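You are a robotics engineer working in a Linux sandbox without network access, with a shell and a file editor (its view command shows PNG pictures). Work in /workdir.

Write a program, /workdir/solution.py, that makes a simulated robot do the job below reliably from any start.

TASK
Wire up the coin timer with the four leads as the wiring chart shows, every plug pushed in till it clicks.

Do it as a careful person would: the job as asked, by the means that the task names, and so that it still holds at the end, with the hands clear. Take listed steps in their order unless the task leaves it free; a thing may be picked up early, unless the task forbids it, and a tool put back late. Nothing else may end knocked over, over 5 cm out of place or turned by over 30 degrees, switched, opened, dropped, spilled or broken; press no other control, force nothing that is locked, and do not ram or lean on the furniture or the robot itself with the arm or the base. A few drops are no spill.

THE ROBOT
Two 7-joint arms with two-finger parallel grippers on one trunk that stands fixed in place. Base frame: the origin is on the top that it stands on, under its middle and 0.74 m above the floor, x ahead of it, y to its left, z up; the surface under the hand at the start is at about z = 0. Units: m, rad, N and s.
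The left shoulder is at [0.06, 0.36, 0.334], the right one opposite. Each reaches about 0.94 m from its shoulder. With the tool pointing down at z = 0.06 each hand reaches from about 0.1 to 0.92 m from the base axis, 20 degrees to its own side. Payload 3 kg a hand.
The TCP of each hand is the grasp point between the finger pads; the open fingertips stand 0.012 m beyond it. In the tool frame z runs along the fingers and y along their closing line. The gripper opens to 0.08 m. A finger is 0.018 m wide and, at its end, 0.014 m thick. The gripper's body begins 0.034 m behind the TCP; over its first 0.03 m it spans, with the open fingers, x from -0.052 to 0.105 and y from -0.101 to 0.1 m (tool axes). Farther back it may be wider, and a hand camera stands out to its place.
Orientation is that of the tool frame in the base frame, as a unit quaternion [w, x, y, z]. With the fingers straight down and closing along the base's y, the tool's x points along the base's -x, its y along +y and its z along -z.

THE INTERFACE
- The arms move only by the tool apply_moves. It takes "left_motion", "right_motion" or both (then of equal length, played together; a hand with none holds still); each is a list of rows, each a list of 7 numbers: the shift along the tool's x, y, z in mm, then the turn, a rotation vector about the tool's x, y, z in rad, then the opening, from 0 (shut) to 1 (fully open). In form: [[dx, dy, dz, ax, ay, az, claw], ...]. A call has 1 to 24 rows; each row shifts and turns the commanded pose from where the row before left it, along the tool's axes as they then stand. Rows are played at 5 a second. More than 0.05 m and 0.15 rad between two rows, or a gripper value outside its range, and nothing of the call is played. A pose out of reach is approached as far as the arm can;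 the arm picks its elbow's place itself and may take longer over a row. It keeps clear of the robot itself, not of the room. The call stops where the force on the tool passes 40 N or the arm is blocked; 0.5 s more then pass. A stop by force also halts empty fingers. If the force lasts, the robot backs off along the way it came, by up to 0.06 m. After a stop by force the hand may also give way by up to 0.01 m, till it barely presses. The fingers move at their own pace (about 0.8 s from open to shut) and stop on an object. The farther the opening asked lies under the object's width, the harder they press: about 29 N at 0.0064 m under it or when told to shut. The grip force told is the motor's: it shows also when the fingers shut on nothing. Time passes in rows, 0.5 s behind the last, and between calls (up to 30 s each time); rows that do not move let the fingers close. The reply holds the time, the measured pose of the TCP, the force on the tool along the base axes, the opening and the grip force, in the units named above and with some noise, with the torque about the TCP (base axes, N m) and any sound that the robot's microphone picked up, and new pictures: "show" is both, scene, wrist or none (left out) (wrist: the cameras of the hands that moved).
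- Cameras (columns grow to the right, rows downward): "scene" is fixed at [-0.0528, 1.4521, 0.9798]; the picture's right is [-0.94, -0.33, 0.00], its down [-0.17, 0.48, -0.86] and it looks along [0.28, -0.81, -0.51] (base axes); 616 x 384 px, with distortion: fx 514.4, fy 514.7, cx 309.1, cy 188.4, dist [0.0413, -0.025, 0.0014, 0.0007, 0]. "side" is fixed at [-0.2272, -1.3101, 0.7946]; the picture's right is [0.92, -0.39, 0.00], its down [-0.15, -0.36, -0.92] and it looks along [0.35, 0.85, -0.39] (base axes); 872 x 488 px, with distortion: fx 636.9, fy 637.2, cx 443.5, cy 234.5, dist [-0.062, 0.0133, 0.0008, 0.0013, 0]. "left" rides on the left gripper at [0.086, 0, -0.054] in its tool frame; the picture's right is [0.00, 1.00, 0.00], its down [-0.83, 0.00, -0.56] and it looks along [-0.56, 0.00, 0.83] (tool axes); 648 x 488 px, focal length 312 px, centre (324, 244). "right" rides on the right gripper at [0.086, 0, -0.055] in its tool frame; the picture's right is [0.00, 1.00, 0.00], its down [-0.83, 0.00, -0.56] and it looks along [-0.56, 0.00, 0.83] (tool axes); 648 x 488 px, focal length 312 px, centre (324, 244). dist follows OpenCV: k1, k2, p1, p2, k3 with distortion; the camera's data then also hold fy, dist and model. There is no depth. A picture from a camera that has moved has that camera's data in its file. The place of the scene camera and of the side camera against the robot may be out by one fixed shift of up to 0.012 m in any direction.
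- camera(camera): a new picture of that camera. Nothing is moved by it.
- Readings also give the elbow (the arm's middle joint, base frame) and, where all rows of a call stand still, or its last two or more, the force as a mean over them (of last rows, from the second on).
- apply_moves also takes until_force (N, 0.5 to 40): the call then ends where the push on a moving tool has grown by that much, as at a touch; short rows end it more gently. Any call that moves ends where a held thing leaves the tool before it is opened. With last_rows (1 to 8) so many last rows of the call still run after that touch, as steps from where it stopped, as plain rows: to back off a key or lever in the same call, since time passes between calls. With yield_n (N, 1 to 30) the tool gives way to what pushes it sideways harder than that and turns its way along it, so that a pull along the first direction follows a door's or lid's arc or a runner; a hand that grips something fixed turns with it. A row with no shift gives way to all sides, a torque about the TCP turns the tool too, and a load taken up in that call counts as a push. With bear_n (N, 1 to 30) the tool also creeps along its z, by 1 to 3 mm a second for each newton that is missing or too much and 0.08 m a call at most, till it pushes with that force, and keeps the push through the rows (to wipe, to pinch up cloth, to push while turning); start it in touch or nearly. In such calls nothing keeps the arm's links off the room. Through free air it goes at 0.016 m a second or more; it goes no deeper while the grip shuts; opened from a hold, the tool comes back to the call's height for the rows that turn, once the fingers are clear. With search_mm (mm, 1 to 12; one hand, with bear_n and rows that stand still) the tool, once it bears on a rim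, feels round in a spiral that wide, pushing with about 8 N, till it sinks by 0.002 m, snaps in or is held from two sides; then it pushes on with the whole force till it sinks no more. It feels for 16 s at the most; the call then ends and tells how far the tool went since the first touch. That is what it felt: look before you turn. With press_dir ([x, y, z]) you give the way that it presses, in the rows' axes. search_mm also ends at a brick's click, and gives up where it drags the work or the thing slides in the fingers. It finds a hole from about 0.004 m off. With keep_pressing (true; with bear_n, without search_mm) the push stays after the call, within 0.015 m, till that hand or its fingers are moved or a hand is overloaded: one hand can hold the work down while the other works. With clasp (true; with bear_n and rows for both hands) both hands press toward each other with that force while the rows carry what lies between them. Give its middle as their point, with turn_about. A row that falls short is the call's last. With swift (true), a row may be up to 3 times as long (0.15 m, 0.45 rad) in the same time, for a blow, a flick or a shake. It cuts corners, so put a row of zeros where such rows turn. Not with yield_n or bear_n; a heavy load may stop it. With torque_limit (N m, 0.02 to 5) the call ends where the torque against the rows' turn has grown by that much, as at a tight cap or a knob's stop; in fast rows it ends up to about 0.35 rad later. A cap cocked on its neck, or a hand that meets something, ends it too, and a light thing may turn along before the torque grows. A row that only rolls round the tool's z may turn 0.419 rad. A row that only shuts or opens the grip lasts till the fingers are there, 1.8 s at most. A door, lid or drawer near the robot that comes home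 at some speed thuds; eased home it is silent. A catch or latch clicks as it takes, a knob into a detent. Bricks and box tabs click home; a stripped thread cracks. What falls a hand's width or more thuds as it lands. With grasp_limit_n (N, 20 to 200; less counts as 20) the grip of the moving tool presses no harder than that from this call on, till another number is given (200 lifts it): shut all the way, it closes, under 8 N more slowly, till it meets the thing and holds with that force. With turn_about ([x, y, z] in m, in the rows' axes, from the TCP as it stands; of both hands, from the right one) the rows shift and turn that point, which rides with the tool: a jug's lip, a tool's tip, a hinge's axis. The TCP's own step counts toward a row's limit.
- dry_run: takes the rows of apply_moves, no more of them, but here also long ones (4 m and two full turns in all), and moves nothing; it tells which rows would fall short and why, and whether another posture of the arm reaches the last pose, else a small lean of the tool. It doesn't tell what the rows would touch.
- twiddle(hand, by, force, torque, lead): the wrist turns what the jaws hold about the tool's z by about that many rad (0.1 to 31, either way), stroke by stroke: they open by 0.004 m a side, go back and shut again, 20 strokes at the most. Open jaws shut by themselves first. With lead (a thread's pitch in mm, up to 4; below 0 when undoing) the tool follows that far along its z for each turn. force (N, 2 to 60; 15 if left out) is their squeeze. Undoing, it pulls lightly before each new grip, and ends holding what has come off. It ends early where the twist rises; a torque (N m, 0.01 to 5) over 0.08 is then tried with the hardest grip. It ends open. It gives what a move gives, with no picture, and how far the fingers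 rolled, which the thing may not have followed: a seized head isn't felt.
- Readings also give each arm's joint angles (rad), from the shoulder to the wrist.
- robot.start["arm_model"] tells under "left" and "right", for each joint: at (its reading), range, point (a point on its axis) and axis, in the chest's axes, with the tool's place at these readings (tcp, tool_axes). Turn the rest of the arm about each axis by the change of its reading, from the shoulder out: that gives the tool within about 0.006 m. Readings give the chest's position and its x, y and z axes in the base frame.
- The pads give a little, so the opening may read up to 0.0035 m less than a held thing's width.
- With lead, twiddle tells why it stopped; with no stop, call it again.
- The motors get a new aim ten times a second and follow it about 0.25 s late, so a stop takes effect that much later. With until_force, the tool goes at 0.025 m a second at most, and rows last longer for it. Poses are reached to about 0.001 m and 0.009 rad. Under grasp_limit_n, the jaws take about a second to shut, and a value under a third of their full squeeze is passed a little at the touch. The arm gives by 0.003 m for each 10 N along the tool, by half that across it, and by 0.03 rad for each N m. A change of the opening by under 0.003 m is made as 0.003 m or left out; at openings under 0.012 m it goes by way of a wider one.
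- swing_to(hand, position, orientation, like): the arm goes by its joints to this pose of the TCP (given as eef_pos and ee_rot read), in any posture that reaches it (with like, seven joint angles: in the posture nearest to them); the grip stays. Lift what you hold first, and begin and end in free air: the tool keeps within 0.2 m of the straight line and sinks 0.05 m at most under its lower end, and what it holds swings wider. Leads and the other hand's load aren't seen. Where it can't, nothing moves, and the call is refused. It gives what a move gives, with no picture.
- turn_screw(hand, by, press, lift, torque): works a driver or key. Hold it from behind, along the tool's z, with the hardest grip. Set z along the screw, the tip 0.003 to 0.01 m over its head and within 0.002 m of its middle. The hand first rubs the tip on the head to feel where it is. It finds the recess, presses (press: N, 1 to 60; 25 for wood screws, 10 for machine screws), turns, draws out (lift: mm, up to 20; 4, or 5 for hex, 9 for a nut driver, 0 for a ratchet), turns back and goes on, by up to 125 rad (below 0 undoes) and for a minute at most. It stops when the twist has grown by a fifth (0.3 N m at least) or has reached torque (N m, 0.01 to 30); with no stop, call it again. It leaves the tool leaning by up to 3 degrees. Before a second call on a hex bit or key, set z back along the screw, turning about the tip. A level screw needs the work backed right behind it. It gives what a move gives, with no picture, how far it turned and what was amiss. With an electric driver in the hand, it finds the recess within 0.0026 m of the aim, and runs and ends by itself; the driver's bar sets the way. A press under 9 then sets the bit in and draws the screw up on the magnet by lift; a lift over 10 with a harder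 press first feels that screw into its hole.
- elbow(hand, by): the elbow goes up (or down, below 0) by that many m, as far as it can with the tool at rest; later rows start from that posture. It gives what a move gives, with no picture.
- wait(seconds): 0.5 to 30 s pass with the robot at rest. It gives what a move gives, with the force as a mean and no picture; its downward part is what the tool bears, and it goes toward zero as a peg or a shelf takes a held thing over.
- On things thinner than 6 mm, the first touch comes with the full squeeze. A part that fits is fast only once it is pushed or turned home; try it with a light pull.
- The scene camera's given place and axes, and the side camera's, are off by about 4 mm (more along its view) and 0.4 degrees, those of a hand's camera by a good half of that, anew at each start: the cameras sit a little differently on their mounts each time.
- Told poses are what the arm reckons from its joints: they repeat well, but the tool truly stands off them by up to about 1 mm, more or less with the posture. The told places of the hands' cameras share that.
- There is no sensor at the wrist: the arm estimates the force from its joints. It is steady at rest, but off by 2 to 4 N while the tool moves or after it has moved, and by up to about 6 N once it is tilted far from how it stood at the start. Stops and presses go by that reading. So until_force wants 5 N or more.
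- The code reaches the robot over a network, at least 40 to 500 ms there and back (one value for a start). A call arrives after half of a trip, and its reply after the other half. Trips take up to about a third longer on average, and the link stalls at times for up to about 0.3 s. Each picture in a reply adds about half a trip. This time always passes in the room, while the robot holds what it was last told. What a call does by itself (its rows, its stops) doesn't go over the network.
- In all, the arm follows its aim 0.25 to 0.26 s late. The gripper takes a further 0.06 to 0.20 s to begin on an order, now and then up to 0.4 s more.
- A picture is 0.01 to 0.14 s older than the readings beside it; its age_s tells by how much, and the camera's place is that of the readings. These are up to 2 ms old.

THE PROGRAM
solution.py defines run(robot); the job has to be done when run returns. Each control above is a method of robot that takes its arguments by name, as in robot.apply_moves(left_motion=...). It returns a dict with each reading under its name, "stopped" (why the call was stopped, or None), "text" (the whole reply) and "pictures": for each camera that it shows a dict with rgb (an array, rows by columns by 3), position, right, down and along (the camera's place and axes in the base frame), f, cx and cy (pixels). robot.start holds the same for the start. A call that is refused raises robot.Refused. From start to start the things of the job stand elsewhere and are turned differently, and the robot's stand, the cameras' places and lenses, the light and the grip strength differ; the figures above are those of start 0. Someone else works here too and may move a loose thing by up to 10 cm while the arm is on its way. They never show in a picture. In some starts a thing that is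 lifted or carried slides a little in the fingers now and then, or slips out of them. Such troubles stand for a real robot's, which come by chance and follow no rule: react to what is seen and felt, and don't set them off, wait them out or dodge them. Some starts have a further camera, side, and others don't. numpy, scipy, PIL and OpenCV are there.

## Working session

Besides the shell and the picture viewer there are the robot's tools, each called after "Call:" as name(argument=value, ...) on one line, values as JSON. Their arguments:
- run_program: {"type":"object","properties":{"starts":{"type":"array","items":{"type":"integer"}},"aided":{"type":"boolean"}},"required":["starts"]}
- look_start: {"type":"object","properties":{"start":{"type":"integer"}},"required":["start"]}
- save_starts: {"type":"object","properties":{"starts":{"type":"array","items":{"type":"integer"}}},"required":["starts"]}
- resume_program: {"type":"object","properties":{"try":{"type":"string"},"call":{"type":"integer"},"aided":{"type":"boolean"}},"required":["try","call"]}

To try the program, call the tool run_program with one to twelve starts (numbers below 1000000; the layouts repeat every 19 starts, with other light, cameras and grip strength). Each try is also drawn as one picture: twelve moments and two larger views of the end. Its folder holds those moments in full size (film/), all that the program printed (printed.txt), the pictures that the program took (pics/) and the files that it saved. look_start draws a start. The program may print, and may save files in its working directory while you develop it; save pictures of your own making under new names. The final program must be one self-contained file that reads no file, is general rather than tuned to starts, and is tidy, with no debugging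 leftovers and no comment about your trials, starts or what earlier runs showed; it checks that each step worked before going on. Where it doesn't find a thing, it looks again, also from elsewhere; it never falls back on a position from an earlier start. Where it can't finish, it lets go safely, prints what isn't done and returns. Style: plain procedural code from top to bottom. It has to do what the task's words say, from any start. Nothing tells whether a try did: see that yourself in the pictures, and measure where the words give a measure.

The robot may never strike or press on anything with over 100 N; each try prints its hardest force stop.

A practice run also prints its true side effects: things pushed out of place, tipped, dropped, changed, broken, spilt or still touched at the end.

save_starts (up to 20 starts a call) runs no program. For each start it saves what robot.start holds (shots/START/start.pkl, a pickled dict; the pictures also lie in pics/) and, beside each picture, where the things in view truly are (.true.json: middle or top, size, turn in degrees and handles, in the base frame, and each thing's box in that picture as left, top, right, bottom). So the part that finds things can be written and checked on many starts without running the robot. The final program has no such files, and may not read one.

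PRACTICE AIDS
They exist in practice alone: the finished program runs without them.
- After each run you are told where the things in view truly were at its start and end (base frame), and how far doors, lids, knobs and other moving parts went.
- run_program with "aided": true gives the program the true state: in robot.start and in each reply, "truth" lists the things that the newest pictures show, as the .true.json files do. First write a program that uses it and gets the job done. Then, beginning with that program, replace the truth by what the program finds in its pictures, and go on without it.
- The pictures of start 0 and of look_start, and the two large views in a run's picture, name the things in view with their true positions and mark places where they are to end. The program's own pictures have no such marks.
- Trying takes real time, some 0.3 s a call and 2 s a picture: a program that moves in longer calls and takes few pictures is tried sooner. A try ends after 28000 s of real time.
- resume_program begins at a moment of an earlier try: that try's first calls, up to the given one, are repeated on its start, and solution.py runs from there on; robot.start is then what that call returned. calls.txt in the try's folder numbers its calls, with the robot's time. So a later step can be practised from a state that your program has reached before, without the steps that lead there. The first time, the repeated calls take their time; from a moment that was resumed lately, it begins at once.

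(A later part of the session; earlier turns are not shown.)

```bash
cd /workdir/dev && sed -n 420,830p main.py
```

```text
        for offset in (PORTS[port] for port in ports if port.startswith('timer')):
            drawing[(np.abs(y - offset) < .014) & (np.abs(z) < .013)] = 20
            drawing += 70 * port_rim(colour in FLAT, y - offset, z)[..., None]
    ys = middles[0] + across[0] + step * np.arange(len(middles) + len(across) - 1)
    found = []
    for face in faces:
        front = sample(camera, camera['rgb'].astype(np.float32), grid([face], ys, PORT_Z + ups)[0])
        match = cv2.matchTemplate(front, drawing, cv2.TM_CCOEFF_NORMED)[:, 0] * ramp(front.std(), 3, 6)
        found.append((match.max(), face, middles[match.argmax()]))
    return max(found)


def find_port(camera, place, flat):
    """A port's middle on the face near the place given, and how well it is seen."""
    inner, outer = np.arange(-36, 37) * .00025, np.arange(-52, 53) * .00025
    front = sample(camera, camera['grey'], place + grid([0], outer, outer)[0])
    rim = port_rim(flat, *np.moveaxis(grid(inner, inner), -1, 0))
    _, quality, _, (up, across) = cv2.minMaxLoc(cv2.matchTemplate(front, rim, cv2.TM_CCOEFF_NORMED))
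    return place + np.array([0, across - 16, up - 16]) * .00025, quality


def plug_outline(camera, plug):
    """A plug's body and the start of its cable, as two convex outlines in the picture."""
    body = grid(*np.outer(BODY / 2 - .0004, [-1, 1])).reshape(-1, 3)
    ring = np.array([[0, 1, 0], [0, 0, 1], [0, -1, 0], [0, 0, -1]])
    tail = np.r_[ring * .004 - X * .014, ring * .0022 - X * .036]
    axes = turned(*plug[3:])
    return [outline(camera, plug[:3] + part @ axes.T) for part in (body, tail)]


def plug_cover(camera, plug, image):
    """The image's sum within a plug's outline, and the outline's area."""
    parts = plug_outline(camera, plug)
    corners = np.concatenate(parts)[:, 0] // 16
    low = np.clip(corners.min(0) - 2, 0, np.array(image.shape[::-1]) - 1)
    patch = image[low[1]:max(corners[:, 1].max() + 3, low[1] + 1), low[0]:max(corners[:, 0].max() + 3, low[0] + 1)]
    inside = np.zeros(patch.shape, np.uint8)
    for part in parts:
        cv2.fillConvexPoly(inside, (part - low * 16).astype(np.int32), 255, cv2.LINE_AA, 4)
    return float((patch * inside).sum()) / 255, cv2.contourArea(parts[0]) / 256 * 1.25


def evidence(camera, colour):
    """1 where a pixel has the lead's colour, 0 where another lead may hide it, else -1."""
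    own = camera['masks'][colour]
    hidden = cv2.dilate(np.max([camera['masks'][other] for other in WIRING if other != colour], 0), np.ones((3, 3)))
    return cv2.GaussianBlur(own - (1 - own) * (1 - hidden), (0, 0), .8)


def fit_plug(views, plug, free=(0, 1, 3)):
    """Shifts and turns a plug till its outline fits some (camera, evidence) best; gives it, and how well it fits."""
    areas = [plug_cover(camera, plug, image)[1] for camera, image in views]

    def fit(guess):
        return np.mean([plug_cover(camera, guess, image)[0] / area for (camera, image), area in zip(views, areas)])

    best = fit(plug)
    for size in (1, .5, .25, .12):
        changes = np.diag([.002, .002, .002, 8, 4])[list(free), :len(plug)] * size
        for _ in range(12):
            score, guess = max(((fit(plug + change), plug + change) for change in np.r_[changes, -changes]), key=lambda pair: pair[0])
            if score <= best:
                break
            best, plug = score, guess
    return plug, best


def blot_out(camera, plug, image):
    for part in plug_outline(camera, plug):
        cv2.fillConvexPoly(image, part, -1, cv2.LINE_8, 4)
        cv2.polylines(image, [part], True, -1, 6, cv2.LINE_8, 4)


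def find_plugs(s, camera, colour):
    """The plugs of a lead that lie on the bench in this picture, the clearest first."""
    image, bench = evidence(camera, colour), bench_points(s)
    seated = s.filled.intersection(WIRING[colour])
    for port in seated:
        blot_out(camera, seated_plug(s, port), image)
    plugs = []
    while len(plugs) + len(seated) < 2:
        top = sample(camera, image.clip(0), bench)
        blobs = cv2.GaussianBlur(top, (0, 0), 2.5) - 1.5 * cv2.blur(top, (31, 31))
        fits = []
        while not fits or (len(fits) < 12 and blobs.max() > .15):
            spot = bench[np.unravel_index(blobs.argmax(), blobs.shape)]
            blobs[norm(bench - spot, axis=2) < .012] = -1
            guesses = [np.append(spot, heading) for heading in range(-180, 180, 20)]
            guesses.sort(key=lambda plug: np.divide(*plug_cover(camera, plug, image)))
            fits += [fit_plug([(camera, image)], guess) for guess in guesses[-3:] + [guesses[-1] + [0, 0, 0, 180]]]
        # A plug has little of its own colour round it.
        fits = [(plug, quality - 2 * max(0, clutter(camera, [colour], plug, .03, .03) - .3)) for plug, quality in fits]
        plug, quality = max(fits, key=lambda pair: pair[1])
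        if quality < .15:
            break
        plugs.append(np.append(plug[:3], wrap(plug[3])))
        blot_out(camera, plug, image)
    return plugs


def clutter(camera, colours, spot, length, breadth):
    """The share of a patch of the bench round a spot that these leads cover."""
    patch = grid(np.arange(-length, length, .001), np.arange(-breadth, breadth, .001), [0])[:, :, 0]
    points = spot[:3] + patch @ turned(spot[3]).T
    return sum(float((sample(camera, camera['masks'][colour], points) > .4).mean()) for colour in colours)


def crossings(s, camera):
    """For each two leads (upper, lower), how clearly the one is seen to interrupt the other."""
    bench = grid(np.arange(.08, s.face - .02, .0015), s.middle + np.arange(-.36, .34, .0015), [.003])[:, :, 0]
    tops = {colour: sample(camera, mask, bench) for colour, mask in camera['masks'].items()}
    lines = [np.outer([-11, -8, -5, 5, 8, 11], turned(heading)[:2, 0]).round().astype(int) for heading in range(0, 180, 8)]
    gaps = {colour: np.max([np.min([np.roll(top, shift, (0, 1)) for shift in line], 0) for line in lines], 0) - top
            for colour, top in tops.items()}
    return {(upper, lower): (tops[upper] * gaps[lower].clip(0)).sum() for upper, lower in permutations(WIRING, 2)}


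# ---------------------------------------------------------------- looking the bench over

def go_to(s, pose):
    """Takes whichever hand suits to a pose in free air."""
    rise(s)
    return begin(s, [pose], [s.hand]) or begin(s, [pose])


def get_ready(s):
    """Lifts both hands, checks their cameras and parks them."""
    for s.hand in HANDS:
        place, axes = tool_pose(s)
        move(s, [(np.append(place[:2], max(place[2], .44)), axes)], OPEN)
    for s.hand in HANDS:
        checked = check_camera(s)
        if not any(swing(s, PARKED) for _ in range(3)):
            raise Stuck('an arm cannot be moved aside')
        if not checked:
            check_camera(s)


def find_rig(s):
    """Finds the timer from high up, then measures it from nearer by."""
    for x, y in ((.28, .1), (.28, -.1), (.28, .3), (.2, .1), (.36, 0), (.36, .2)):
        if not go_to(s, (np.array([x, y, .38]), tool(0, 0))):
            continue
        quality, face, middle = find_timer(picture(s), np.arange(.28, .7, .004), np.arange(-.3, .5, .002))
        if quality < .4:
            continue
        unknown, s.face, s.middle = (s.face, s.middle), face, middle
        if go_to(s, (np.array([face - .11, middle, .21]), tool(0, 12))):
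            around = np.arange(-.02, .02, .0005)
            quality, s.face, s.middle = find_timer(picture(s), face + around, middle + around)
            if quality > .55:
                return
        s.face, s.middle = unknown
    raise Stuck('the timer was not found')


def cable_points(s, camera, colour):
    """Points along a lead as a picture from above shows it. Near a port that holds it, it hangs above the bench."""
    points = bench_points(s)
    for port in s.filled.intersection(WIRING[colour]):
        near = np.abs(points[..., 1] - port_place(s, port)[1]) < .07
        points[near, 2] = (.003 + .039 * ramp(s.face - points[..., 0], .13, .045))[near]
    top = sample(camera, camera['masks'][colour], points)
    thin = (cv2.blur(top, (3, 3)) > .25) & (cv2.blur(top, (25, 25)) < .35) & (points[..., 0] < s.face - .025)
    return np.unique((points[thin] / .006).round(), axis=0) * .006


def survey(s, offset):
    """Looks down on the bench: which ports hold their plug, and where the plug for each other port lies."""
    if not go_to(s, (np.array([s.face - .09, s.middle + .03, .36]) + offset, tool(0, -34))):
        raise Stuck('no arm reaches over the bench')
    s.view = picture(s)
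    shares = {port: np.divide(*plug_cover(s.view, seated_plug(s, port), s.view['masks'][LEAD[port]])) for port in PORTS}
    s.filled = {port for port in PORTS if shares[port] > (.25 if port in s.home else .5)}
    s.home &= s.filled
    s.cables = {colour: cable_points(s, s.view, colour) for colour in WIRING}
    s.loose = {}
    for colour, ports in WIRING.items():
        plugs, empty = find_plugs(s, s.view, colour), [port for port in ports if port not in s.filled]
        left = Y + sum(turned(plug[3]) @ Y for plug in plugs)
        plugs.sort(key=lambda plug: -plug[:3] @ left)
        if len(plugs) == 1 and ((s.cables[colour] - plugs[0][:3]) @ left).sum() > 0:
            empty.reverse()
        s.loose.update(zip(empty, plugs))
    # The stack lists the leads from the lowest to the uppermost. It stays as it was unless a crossing tells otherwise.
    over = crossings(s, s.view)
    s.stack = max(permutations(s.stack), key=lambda stack: sum(
        over[upper, lower] + 1.5 * (s.stack.index(upper) > s.stack.index(lower))
        for lower, upper in combinations(stack, 2)))


# ---------------------------------------------------------------- planning
# The plugs are numbered by their ports, in the order of the chart, so that plug i ^ 1 is the mate of plug i.
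# A layout tells for each plug the number of its place: i is its port and 8 + i where it lies now. Then come
# the spots on the bench, and last the same spots as the rough places where a dangling plug comes down.
# A move is (plug taken, its new place, its mate's new place). Costs are counted in moves.

def plugs_of(colour):
    return [i for i, port in enumerate(LEAD) if LEAD[port] == colour]


def outward(i):
    """1 for the left plug of a lead, -1 for the right one."""
    return 1 - 2 * (i % 2)


def layout_now(s):
    return tuple(i + 8 * (port not in s.filled) for i, port in enumerate(LEAD))


def spots_on_bench(s):
    backs, lefts = np.moveaxis(grid(BACKS, LEFTS).reshape(-1, 2), -1, 0)
    return np.c_[s.face - backs, s.middle + lefts, np.tile([BODY[2] / 2, 0], (len(backs), 1))]


def nearness(spots, places, spread):
    return np.exp(-(cdist(spots[:, :2], places[:, :2]) / spread) ** 2)


def out_of_reach(s, hands, way, heading, lean):
    """For each spot, how doubtful (0 to 1) it is that one of these hands can take a plug there and go on along a way."""
    spots = spots_on_bench(s)
    tried = spots.reshape(len(BACKS), -1, 4)[::2, ::3].reshape(-1, 4) + [0, 0, 0, heading]
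    fine = np.zeros(len(tried), bool)
    for hand in hands:
        ends = [posture for _, posture in postures(s, way[::-1], [hand])]
        if ends:
            plug, places = np.array([0, 0, 0, heading]), np.tile(tried[:, :3], (len(ends), 1))
            path = [(places + place, axes) for place, axes in way_down(plug, lean) + way_up(plug, lean)] + way
            fine |= (slack_along(s, hand, np.repeat(ends, len(tried), 0), path[::-1], .04) > .1).reshape(len(ends), -1).any(0)
    fine &= [hand_fits(s, way_down(plug, lean)[-1:], AJAR) for plug in tried]
    weights = nearness(spots, tried, .025)
    return 1 - weights @ fine / weights.sum(1)


def size_up_reach(s):
    """Finds where each hand can take a plug, and from where a plug can go on to each port.

    A round plug may go in rolled about its axis, which brings a far port within reach.
    """
    easy = (np.array([s.face - .1, y, BODY[2] / 2, 0]) for y in (-.08, .12))
    s.hand_doubts = np.array([out_of_reach(s, [hand], way_onto(spot, 10), 0, 10) for hand, spot in zip(HANDS, easy)])
    s.goals, s.port_doubts = {}, []
    for i, port in enumerate(LEAD):
        goals = [np.append(seated_plug(s, port), [0, roll]) for roll in ([0] if LEAD[port] in FLAT else [0, 20, 35])]
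        doubts = [out_of_reach(s, HANDS, way_in(goal) + [holding(goal)], 20 * outward(i), LEAN) for goal in goals]
        best = np.argmin([doubt.mean() + goal[5] / 250 for doubt, goal in zip(doubts, goals)])
        s.goals[port] = goals[best]
        s.port_doubts.append(doubts[best])


def prepare_plan(s):
    """Lists the places, and what it costs to have a plug or a pair of plugs at each with no other lead about."""
    seats, spots = [seated_plug(s, port) for port in LEAD], spots_on_bench(s)
    # A plug that is not seen is taken to lie beside its mate.
    lying = [s.loose.get(port, s.loose.get(MATE[port], seats[i ^ 1] - [.1, 0, 0, 0]) + [0, .12 * outward(i), 0, 0])
             for i, port in enumerate(LEAD)]
    s.places = np.vstack([seats, lying, spots, spots])
    s.spots, s.rough = 16 + np.arange(len(spots)), np.arange(len(s.places)) >= 16 + len(spots)
    s.foreseen, s.barred = {}, np.zeros((8, 3, len(spots)))
    nearest = cdist(s.places[:, :2], spots[:, :2]).argmin(1)
    s.taking, s.going_on = 5 * s.hand_doubts[:, nearest], 1 + 4 * np.array(s.port_doubts)[:, nearest]
    s.taking[:, :8], s.going_on[:, :8], s.gripping = 0, 0, np.zeros(len(s.places))
    for i, port in enumerate(LEAD):
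        s.gripping[8 + i] = 1.5 * s.setbacks[port] + 3 * (port in s.on_edge) if port in s.loose else 50
        fits = [hand_fits(s, way_down(skewed(lying[i], skew))[-1:], opening_for(skew)) for skew in skews_for(lying[i])]
        s.going_on[i, 8 + i] += s.unfit[port] + 6 * (port in s.on_edge) + (0 if fits[0] else .7 if any(fits) else 6)
        s.gripping[8 + i] += 6 * (not any(fits))
    # The strain on a lead, for each place of its left plug (rows) and of its right plug (columns).
    s.strain = 400 * (cdist(s.places[:, :2], s.places[:, :2]) - .22).clip(0) ** 2
    s.strain += 8 * ramp(s.places[:, 1, None] - s.places[:, 1], .075, 0)
    # Where the mate comes down if a left or a right plug is lifted to a spot, with a narrow and with a wide bow.
    backs = np.where(s.face - spots[:, 0] > .16, spots[:, 0], s.face - .1)
    aims = [[np.c_[backs, spots[:, 1] - side * gap] for gap in (.125, .175)] for side in (1, -1)]
    misses = np.array([[cdist(aim, spots[:, :2]) for aim in pair] for pair in aims])
    s.landings = 16 + len(spots) + misses.argmin(3)
    s.laying = 2 * np.abs(s.face - spots[:, 0] - .09)
    s.off_bench = 50 * (misses.min(3) > .005)


def sprung(i, plug, mate):
    """The heading that the springy cable gives plug i, lying so far from its mate."""
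    side, gap = outward(i), plug[:2] - mate[:2]
    least = np.degrees(np.arctan2(-gap[0], side * gap[1])) + min(550 * (norm(gap) - .2), 60)
    return side * max(side * plug[3], least) if norm(gap) > .17 else plug[3]


def bow(ends):
    """Points along the cable between two plugs."""
    part = np.linspace(0, 1, 48)[:, None]
    chord = ends[0, :2] + (ends[1, :2] - ends[0, :2]) * part ** 2 * (3 - 2 * part)
    first, last = np.c_[np.cos(np.radians(ends[:, 3])), np.sin(np.radians(ends[:, 3]))]
    bows = chord - np.linspace(0, 1, 26)[:, None, None] * part * (1 - part) * (first * (1 - part) + last * part)
    return bows[np.abs(norm(np.diff(bows, axis=1), axis=2).sum(1) - LENGTH).argmin()]


def foresee(s, layout, colour):
    """A lead in a layout: its points, how much (0 to 1) it hinders the fingers at each place, and whether it is wired."""
    left, right = plugs_of(colour)
    pair = layout[left], layout[right]
    if (colour, pair) not in s.foreseen:
        ends, as_seen = s.places[list(pair)], pair == layout_now(s)[left:right + 1]
        for end in (0, 1):
            if pair[end] >= 8 and not as_seen:
                ends[end, 3] = sprung(end, ends[end], ends[1 - end])
        points = np.r_[ends[:, :2], s.cables[colour][:, :2] if as_seen else bow(ends)]
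        widths = np.where(np.arange(len(points)) < 2, .024, .009)
        for seat in ends[np.array(pair) < 8]:
            widths = np.maximum(widths, .02 * ramp(norm(points - seat[:2], axis=1), .15, .1))
        dx, dy = (points[:, axis] - s.places[:, axis, None] for axis in (0, 1))
        cos, sin = (turn(np.radians(s.places[:, 3:])) for turn in (np.cos, np.sin))
        ahead, aside = dx * cos + dy * sin, dy * cos - dx * sin
        clear = (np.hypot(np.maximum(np.abs(ahead + .004) - .02, 0), aside) - widths).min(1)
        hinders = np.where(s.rough, .2 * ramp(clear, .04, -.015), ramp(clear, .009 if as_seen else .016, 0))
        hinders[:8] = 0
        s.foreseen[colour, pair] = SimpleNamespace(points=points, hinders=hinders, wired=max(pair) < 8)
    return s.foreseen[colour, pair]


def weighed_down(s, layout, stack, colour):
    """What it costs to draw a lead out from under the others: more if they are loose themselves."""
    lead, uppers = foresee(s, layout, colour), (foresee(s, layout, upper) for upper in stack[stack.index(colour) + 1:])
    return sum(.5 if upper.wired else 2.5 for upper in uppers if cdist(upper.points, lead.points).min() < .009)


def hindrance(s, layout, colour):
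    return np.max([foresee(s, layout, other).hinders for other in WIRING if other != colour], 0)


def moves_of(s, layout, stack, colour):
    """The moves that take a lead's plugs to spots, and their costs.

    For each plug there are three kinds: a step with the mate left lying, and a lift into a narrow or a wide bow.
    """
    hinders, weight = hindrance(s, layout, colour), weighed_down(s, layout, stack, colour)
    moves, costs = [], []
    for i in plugs_of(colour):
        here, mate = layout[i], layout[i ^ 1]
        take = 1 + .2 * s.moved[colour] + s.gripping[here] + 6 * hinders[here] + s.barred[i]
        take += (s.taking[:, here, None] + s.taking[:, s.spots]).min(0) + s.laying + 3 * hinders[s.spots]
        take[0] += (s.strain.T if i % 2 else s.strain)[s.spots, mate] + 5 * (weight > 0) + 50 * (here < 8)
        take[1:] += .4 + weight + s.off_bench[i % 2] + 3 * (here < 8) + 50 * (mate < 8)
        mates = np.vstack([np.full(len(s.spots), mate), s.landings[i % 2]])
        moves.append(np.stack(np.broadcast_arrays(i, s.spots, mates), -1))
        costs.append(take)
    return np.reshape(moves, (-1, 3)), np.ravel(costs)


def wiring_costs(s, layout, colour, lefts, rights):
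    """What it costs to plug in a lead from these places of its plugs: with the left one first, and with the right one."""
    left, right = plugs_of(colour)
    grips = s.gripping + 6 * hindrance(s, layout, colour)
    both = grips[lefts] + s.going_on[left, lefts] + grips[rights] + s.going_on[right, rights]
    return both + np.array([s.strain[left, rights] + 50 * (lefts < 8), s.strain[lefts, right] + 50 * (rights < 8)])


def lead_outlook(s, layout, stack, colour):
    """What it would cost to wire a lead next, and the first move of that."""
    left, right = plugs_of(colour)
    moves, costs = moves_of(s, layout, stack, colour)
    lefts, rights = np.where(moves[:, 0] == left, moves[:, 1:].T, moves[:, :0:-1].T)
    to_go = np.abs(s.places[lefts, 1] - s.places[left, 1]) + np.abs(s.places[rights, 1] - s.places[right, 1])
    costs = costs + np.minimum(wiring_costs(s, layout, colour, lefts, rights).min(0), 4.5 + 4 * to_go)
    at_once = wiring_costs(s, layout, colour, layout[left], layout[right]) + 5 * (weighed_down(s, layout, stack, colour) > 0)
    # A plug that came down by itself goes first, since it may lie on its edge.
    at_once += [.3 * (list(LEAD)[i ^ 1] in s.landed) for i in (left, right)]
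    first = left + int(at_once.argmin())
    return min((at_once.min(), (first, first, layout[first ^ 1])), (costs.min(), tuple(moves[costs.argmin()])))


def after_move(layout, stack, move):
    """The layout and the stack after a move, which leaves its lead on top."""
    after, colour = list(layout), list(LEAD.values())[move[0]]
    after[move[0]], after[move[0] ^ 1] = move[1:]
    return tuple(after), tuple(sorted(stack, key=lambda other: other == colour))


def outlook(s, layout, stack):
    """What it would cost to wire all leads in the best order, and the first move of that."""
    seated = {colour: sum(layout[i] < 8 for i in plugs_of(colour)) for colour in WIRING}
    key = layout, tuple(colour if seated[colour] < 2 else None for colour in stack)
    if key not in s.foreseen:
        options = []
        for colour in (colour for colour in WIRING if seated[colour] < 2):
            (left, right), (cost, move) = plugs_of(colour), lead_outlook(s, layout, stack, colour)
            cost += 1.5 * (seated[colour] == 0 and 1 in seated.values())
            options.append((cost + outlook(s, *after_move(layout, stack, (left, left, right)))[0], move))
        s.foreseen[key] = min(options, default=(0, None))
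    return s.foreseen[key]


def plan(s):
    """The best next move: the first for the lead whose turn it is, unless it pays to make room before."""
    layout = layout_now(s)
    s.foreseen = {}
    best = outlook(s, layout, s.stack)
    for colour in WIRING:
        moves, costs = moves_of(s, layout, s.stack, colour)
        # The cheapest move of each kind to each patch of the bench is tried.
        patches = np.c_[moves[:, 0], s.rough[moves[:, 2]], s.places[moves[:, 1], :2] // [.075, .05]]
        order = np.argsort(costs)[:(costs < 4).sum()]
        for k in order[np.unique(patches[order], axis=0, return_index=True)[1]]:
            best = min(best, (costs[k] + .3 + outlook(s, *after_move(layout, s.stack, moves[k]))[0], tuple(moves[k])))
    return best


# ---------------------------------------------------------------- handling a plug

def plugs_besides(s, port):
    """Every plug on the bench or in a port but the one for this port."""
    return [s.loose.get(other, seated_plug(s, other)) for other in (s.filled | s.loose.keys()) - {port}]
```

```bash
cd /workdir/dev && sed -n 830,1200p main.py
```

```text
    return [s.loose.get(other, seated_plug(s, other)) for other in (s.filled | s.loose.keys()) - {port}]


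def holding(plug, offset=(0, 0, 0), lean=LEAN):
    """The tool's pose that holds a plug, shifted in the plug's axes."""
    hold = HOLD * [lean / LEAN, 1, 1] - Z * .0025 * (1 - lean / LEAN)
    return plug[:3] + turned(*plug[3:]) @ (hold + offset), turned(*plug[3:]) @ tool(0, lean)


def skewed(plug, skew):
    """A plug as it lies once the closing fingers have turned it by an angle, which also squeezes it forward."""
    ahead = turned(plug[3] + skew) @ X
    return plug + np.append(ahead * (.008 + .00018 * abs(skew)) - turned(plug[3]) @ X * .008, skew)


def opening_for(skew):
    return AJAR + .0003 * abs(skew)


def way_down(plug, lean=LEAN):
    """From a look at a plug from above, by way of a close look, to the grip on it."""
    top = holding(plug, (-.015, 0, .144))[0], holding(plug, lean=lean * 2 / 3)[1]
    return [top] + [holding(plug, offset, lean) for offset in ((-.022, 0, .05), (-.008, 0, .02), (0, 0, 0))]


def way_up(plug, lean=LEAN):
    return [holding(plug, offset, lean) for offset in ((-.006, 0, .02), (-.008, 0, CARRY_Z - .016))]


def way_in(goal):
    """To just before a port and a little under it, where the port shows above the held plug."""
    return [holding(goal, (-.04, 0, CARRY_Z - .05)), holding(goal, (-.035, 0, 0)), holding(goal, (-.028, 0, -.014))]


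def way_onto(spot, lean=LEAN):
    return [holding(spot, (0, 0, height), lean) for height in (CARRY_Z - .016, .02, SHALLOW)]


def way_aloft(s, over, landing, spot, lean):
    """Up till a lead dangles, across to above a landing place, and down so that its mate lies there and its cable in a bow."""
    ahead, between = min(landing[0] + .06, s.face - .02), (landing[1] + spot[1]) / 2
    stations = [(*over[:2], .3), (*over[:2], LIFT_Z), (ahead, landing[1], LIFT_Z), (ahead, landing[1], .4),
                (landing[0], landing[1], .36), (landing[0] - .05, between, .25), (spot[0] - .03, spot[1], .13)]
    return [(np.array(station), tool(0, lean)) for station in stations]


def pick_up(s, port, skew, lean, shallow):
    """From above a plug, measures it twice and grips it; gives how it then lies, or None.

    A shallow grip keeps the fingertips above cables that lie beside the plug.
    """
    colour, plug, opening, s.lean = LEAD[port], s.loose[port], opening_for(skew), lean
    above, rest = picture(s), WIRING.keys() - {colour}
    view = above, evidence(above, colour)
    seen, quality = fit_plug([view], plug)
    if quality < .4 or norm(seen[:2] - plug[:2]) > .015 or abs(wrap(seen[3] - plug[3])) > 20:
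        return None
    if not move(s, way_down(skewed(seen, skew), lean)[1:2], opening, .03, until_force=12):
        return None
    close = picture(s)
    plug, _ = fit_plug([view, (close, evidence(close, colour))], seen, free=(0, 1, 2, 3))
    if np.divide(*plug_cover(close, plug, evidence(close, colour))) < .45 or lies_across(above, rest, plug):
        return None
    if hangs_between([cable_points(s, above, other) for other in rest], skewed(plug, skew), opening):
        return None
    s.lifted = SHALLOW * (shallow or clutter(above, rest, plug - np.append(turned(plug[3]) @ X * .01, 0), .014, .032) > .01)
    plug[2] = max(BODY[2] / 2, plug[2] - .001) + s.lifted
    plug = skewed(plug, skew)
    if not hand_fits(s, way_down(plug, lean)[1:], opening - .003, plugs_besides(s, port), 0):
        return None
    move(s, way_down(plug, lean)[2:], opening, .008, until_force=8)
    if norm(tool_pose(s)[0] - holding(plug, lean=lean)[0]) > (.0065 if shallow else .004):
        return None
    grip(s, SHUT)
    if not .011 < width(s) < BODY[1]:
        grip(s, opening)
        return None
    return plug


def lies_across(camera, colours, plug):
    """Whether one of these leads hides a part of a plug's body."""
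    top = plug[:3] + grid(np.arange(-.012, .012, .001), np.arange(-.005, .0051, .001), [BODY[2] / 2])[:, :, 0] @ turned(plug[3]).T
    return sum((sample(camera, camera['masks'][colour], top) > .4).mean() for colour in colours) > .03


def hangs_between(cables, plug, opening):
    """Whether one of these cables hangs where the fingers would close on it together with a plug."""
    points = np.concatenate(cables)
    ahead, aside, _ = ((points[points[:, 2] > .01] - plug[:3]) @ turned(plug[3])).T
    return ((np.abs(ahead + .006) < .022) & (np.abs(aside) < opening / 2 + .002)).sum() > 1


def in_hand(s, camera, port):
    """How far the held plug stands above its proper place, at its tip and between the pads; None if not held well.

    Seen from behind, a plug that points up looks taller, and one that points down has its rear raised.
    """
    heights = np.arange(-.02, .02, .0002)
    axes, mask = turned(*s.goals[port][3:]), camera['masks'][LEAD[port]]
    rear = tool_pose(s)[0] - axes @ (HOLD + X * BODY[0] / 2)
    strips = [sample(camera, mask, rear + grid([0], side * np.linspace(.003, .0055, 6), heights)[0] @ axes.T) for side in (1, -1)]
    run = np.cumsum(2 * np.mean(strips, 1).min(0) - 1)
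    bottom, top = heights[run[:100].argmin()], heights[100 + run[100:].argmax()]
    raised = bottom + .0071
    pitch = 60 * max(0, top - bottom - .0158) - 70 * max(0, raised + s.lifted - .001)
    if width(s) < .011 or top - bottom < .011 or abs(pitch) > .25 or abs(raised + s.lifted) > .006:
        return None
    return raised + .038 * pitch, raised + .008 * pitch


def set_down(s, way):
    """Carries the held plug along a way that ends on the bench; tells whether it got there."""
    if move(s, way[:-1], SHUT, .02, until_force=12):
        move(s, way[-1:], SHUT, .008, until_force=7)
    return norm(tool_pose(s)[0] - way[-1][0]) < .01


def lay_down(s, port):
    """Lays the held plug on a free spot of the bench, and lets go."""
    i, layout, tries = list(LEAD).index(port), layout_now(s), 0
    costs = (s.strain.T if i % 2 else s.strain)[s.spots, layout[i ^ 1]] + s.going_on[i, s.spots] + s.laying
    costs += 6 * hindrance(s, layout, LEAD[port])[s.spots] + 4 * norm(s.places[s.spots, :2] - tool_pose(s)[0][:2], axis=1)
    for spot in s.places[s.spots[np.argsort(costs)[:90:3]]]:
        place, axes = tool_pose(s)
        clear = np.array([min(place[0], s.face - .06), place[1], place[2]])
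        way = [(clear, axes), (np.append(clear[:2], CARRY_Z), axes)] + way_onto(spot, s.lean)
        if width(s) < .003 or tries > 2:
            break
        if hand_fits(s, way, AJAR, plugs_besides(s, port)) and can_follow(s, way):
            if set_down(s, way):
                break
            tries += 1
    grip(s, AJAR)


def ease_off(s):
    """Takes back what is left of a push."""
    for _ in range(4):
        force = np.array(s.now[s.hand + '_force'])
        if norm(force) > 8:
            play(s, [[*(tool_pose(s)[1].T @ force * .2), 0, 0, 0, SHUT], [0] * 7])


def push(s, aim, home):
    """Pushes the held plug's tip into its port, then brings the pads in line and pushes on till it clicks."""
    place, axes = aim
    press = dict(bear_n=27, press_dir=(axes.T @ X).tolist())
    s.clicked = False
    if not move(s, [(place - X * .005, axes)], SHUT, .002, until_force=8):
        play(s, [[0] * 7] * 5, search_mm=4, **press)
    for wiggle in np.array([0 * Z, -Z, Z, Y, -Y]) * .002:
        off = home[0] + wiggle - tool_pose(s)[0]
        if s.clicked or width(s) < .011 or not -.006 < off[0] < .009 or norm(off[1:]) > .01:
            break
        play(s, [[*(axes.T @ (off * [0, 250, 250])), 0, 0, 0, SHUT]] * 4 + [[0] * 7] * 4, **press)
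    ease_off(s)
    return s.clicked


def plug_in(s, port):
    """Aims the held plug at its port by sight and pushes it in, twice if need be."""
    colour, goal = LEAD[port], s.goals[port].copy()
    for _ in range(2):
        if not move(s, way_in(goal)[1:], SHUT, .008, until_force=14):
            return False
        camera = picture(s, 4)
        raised = in_hand(s, camera, port)
        if raised is None:
            return False
        middle, quality = find_port(camera, port_place(s, port), colour in FLAT)
        if quality > .33:
            goal[1:3] = middle[1:]
        tip = .012 if colour in FLAT else .009
        move(s, [holding(goal, (-tip - gap, 0, -raised[0])) for gap in (.009, .005)], SHUT, .008)
        if push(s, *(holding(goal, (0, 0, -height)) for height in raised)):
            return True
        place, axes = tool_pose(s)
        move(s, [(place - X * .02, axes)], SHUT, .006)
    return False


def in_turn(s, port, ways):
    """Ways to take a plug: in their order, or at random once it has given trouble."""
    ways = list(ways)
    if s.setbacks[port] > 1:
        s.dice.shuffle(ways)
    return ways


def skews_for(plug):
    """Angles at which the hand may come down on a plug, straight first, then turned toward the rig."""
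    return np.array([0, 12, -12, 24, -24]) * (-1 if plug[3] > 0 else 1)


def can_grip(s, port, skew, lean):
    """Whether the hand has room to come down on a plug at this angle."""
    held, opening = skewed(s.loose[port], skew), opening_for(skew)
    return (not hangs_between([s.cables[colour] for colour in WIRING if colour != LEAD[port]], held, opening - .006)
            and hand_fits(s, way_down(held, lean), opening - .003, plugs_besides(s, port)))


def connect(s, port):
    """Takes a plug from the bench to its port. Gives None if no hand can do that from where it lies."""
    goal, others = s.goals[port], plugs_besides(s, port)
    for skew in in_turn(s, port, skews_for(s.loose[port])):
        held = skewed(s.loose[port], skew)
        way = way_up(held) + way_in(goal)
        if can_grip(s, port, skew, LEAN) and hand_fits(s, way, BODY[1], others):
            if begin(s, way_down(held) + way + [holding(goal)]):
                break
    else:
        return None
    plug = pick_up(s, port, skew, LEAN, False)
    if plug is None:
        return False
    if LEAD[port] in FLAT and width(s) < BODY[2]:
        s.on_edge.add(port)
        grip(s, AJAR)
    elif move(s, way_up(plug) + way_in(goal)[:1], SHUT, .02, until_force=14) and plug_in(s, port):
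        s.home.add(port)
        grip(s, AJAR)
    else:
        lay_down(s, port)
    return True


def shift(s, port, spot, landing):
    """Takes a plug to a spot on the bench; with a landing place, it lifts the whole lead and lays the mate there.

    Gives None if no hand can do that.
    """
    plug, others = s.loose[port], plugs_besides(s, port)
    # A lead that lies under another is drawn straight up, so that it does not wind round it.
    free = not weighed_down(s, layout_now(s), s.stack, LEAD[port]) and landing is not None
    overs = np.linspace(s.loose.get(MATE[port], plug), plug, 3) if free else [plug]
    grips = [way for way in in_turn(s, port, product(skews_for(plug), (10, LEAN, 0))) if can_grip(s, port, *way)]
    for (skew, lean), over in product(grips[:4], overs):
        held, onto = skewed(plug, skew), way_onto(spot, lean)
        aloft = [] if landing is None else way_aloft(s, np.minimum(over, s.face - .03), landing, spot, lean)
        way = way_up(held, lean) + aloft + onto
        if hand_fits(s, way, AJAR - .003, others) and begin(s, way_down(held, lean) + way):
            break
    else:
        return None
    plug = pick_up(s, port, skew, lean, True)
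    if plug is None:
        return False
    lifted = move(s, way_up(plug, lean) + aloft[:3], SHUT, .02, until_force=12)
    if lifted and (not aloft or move(s, aloft[3:], SHUT, .012)) and set_down(s, onto):
        grip(s, AJAR)
    else:
        lay_down(s, port)
    return True


def grip_seated(s, port, way):
    """Grips a plug that sits in its port, with a hand that can go on along a way."""
    down, s.lean = way_down(s.goals[port]), LEAN
    rise(s)
    if not begin(s, down + way) or not move(s, down[1:], AJAR, .012, until_force=8):
        return False
    grip(s, SHUT)
    return True


def pull_out(s, port):
    """Takes a plug from its port back to the bench."""
    out = [holding(s.goals[port], (-.035, 0, 0))]
    gripped = grip_seated(s, port, out)
    if gripped:
        move(s, out, SHUT, .004)
        lay_down(s, port)
    return gripped


def press_home(s, port):
    """Presses a plug home once more, since a tug on its lead may have drawn it out a little without a sound."""
    if grip_seated(s, port, []):
        if width(s) > .011:
            play(s, [[0] * 7] * 5, bear_n=20, press_dir=(tool_pose(s)[1].T @ X).tolist())
            ease_off(s)
        grip(s, AJAR)


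def make_move(s, i, place, mate):
    """Tells whether a move was made, or gives None if no hand can make it."""
    port, spot = list(LEAD)[i], s.places[place].copy()
    if port in s.filled:
        return pull_out(s, port)
    if place == i:
        return connect(s, port)
    spot[3] = outward(i) * np.clip(outward(i) * sprung(i, spot, s.places[mate]), 0, 25)
    return shift(s, port, spot, s.places[mate] if s.rough[mate] else None)


def next_step(s):
    """Makes the best move that the arms can follow. Tells whether anything could be tried."""
    prepare_plan(s)
    if any(pull_out(s, port) for port in s.filled - s.home):
        return True
    for _ in range(12):
        _, (i, place, mate) = plan(s)
        port = list(LEAD)[i]
        if port not in s.loose and port not in s.filled:
            break
        done = make_move(s, i, place, mate)
        if done:
            s.stack = after_move(layout_now(s), s.stack, (i, place, mate))[1]
            s.setbacks = {other: count / 2 for other, count in s.setbacks.items()}
            s.setbacks[port] = s.unfit[port] = 0
            s.moved[LEAD[port]] += place != i
            s.landed.discard(port)
            if s.rough[mate]:
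                s.setbacks[MATE[port]] = s.unfit[MATE[port]] = 0
                s.landed.add(MATE[port])
                s.on_edge -= {port, MATE[port]}
        if done is not None:
            s.setbacks[port] += not done
            return True
        # What no hand can do is made dearer, and the next best move is sought.
        if place == i:
            s.unfit[port] += 3
            s.going_on[i, 8 + i] += 3
        else:
            kinds = slice(1, 3) if s.rough[mate] else slice(0, 1)
            s.barred[i, kinds] += .4 + 5 * nearness(s.places[s.spots], s.places[[place]], .035)[:, 0]
    return False


def wire_up(s):
    views = [(0, 0, 0), (-.02, .14, -.06), (-.02, -.14, -.06), (-.06, 0, .03)]
    idle, pressed = 0, False
    for _ in range(MOST_STEPS):
        survey(s, np.array(views[idle % len(views)]))
        if len(s.home) < len(PORTS):
            idle, pressed = 0 if next_step(s) else idle + 1, False
        elif pressed:
            return
        else:
            for port in PORTS:
                press_home(s, port)
            pressed = True
        if idle > 2 * len(views):
            raise Stuck('no plug is found that a hand can take')
    raise Stuck('too many setbacks')


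def run(robot):
    # Till the rig is found, it is taken to stand close by, so that the hands keep high.
    s = SimpleNamespace(robot=robot, now=robot.start, hand='left', face=.3, middle=.1, dice=np.random.default_rng(0),
                        camera_shift={hand: np.zeros(3) for hand in HANDS}, grey={hand: np.ones(3) for hand in HANDS},
                        clicked=False, lifted=0, lean=LEAN, stack=tuple(WIRING), home=set(), landed=set(), on_edge=set(),
                        setbacks=dict.fromkeys(PORTS, 0), unfit=dict.fromkeys(PORTS, 0), moved=dict.fromkeys(WIRING, 0))
    try:
        get_ready(s)
        find_rig(s)
        size_up_reach(s)
        wire_up(s)
        print('All four leads are plugged in.')
    except (Stuck, robot.Refused) as reason:
        grip(s, AJAR)
        rise(s)
        print(f'Stopped: {reason}. Not plugged in: {", ".join(sorted(set(PORTS) - s.home))}.')
```

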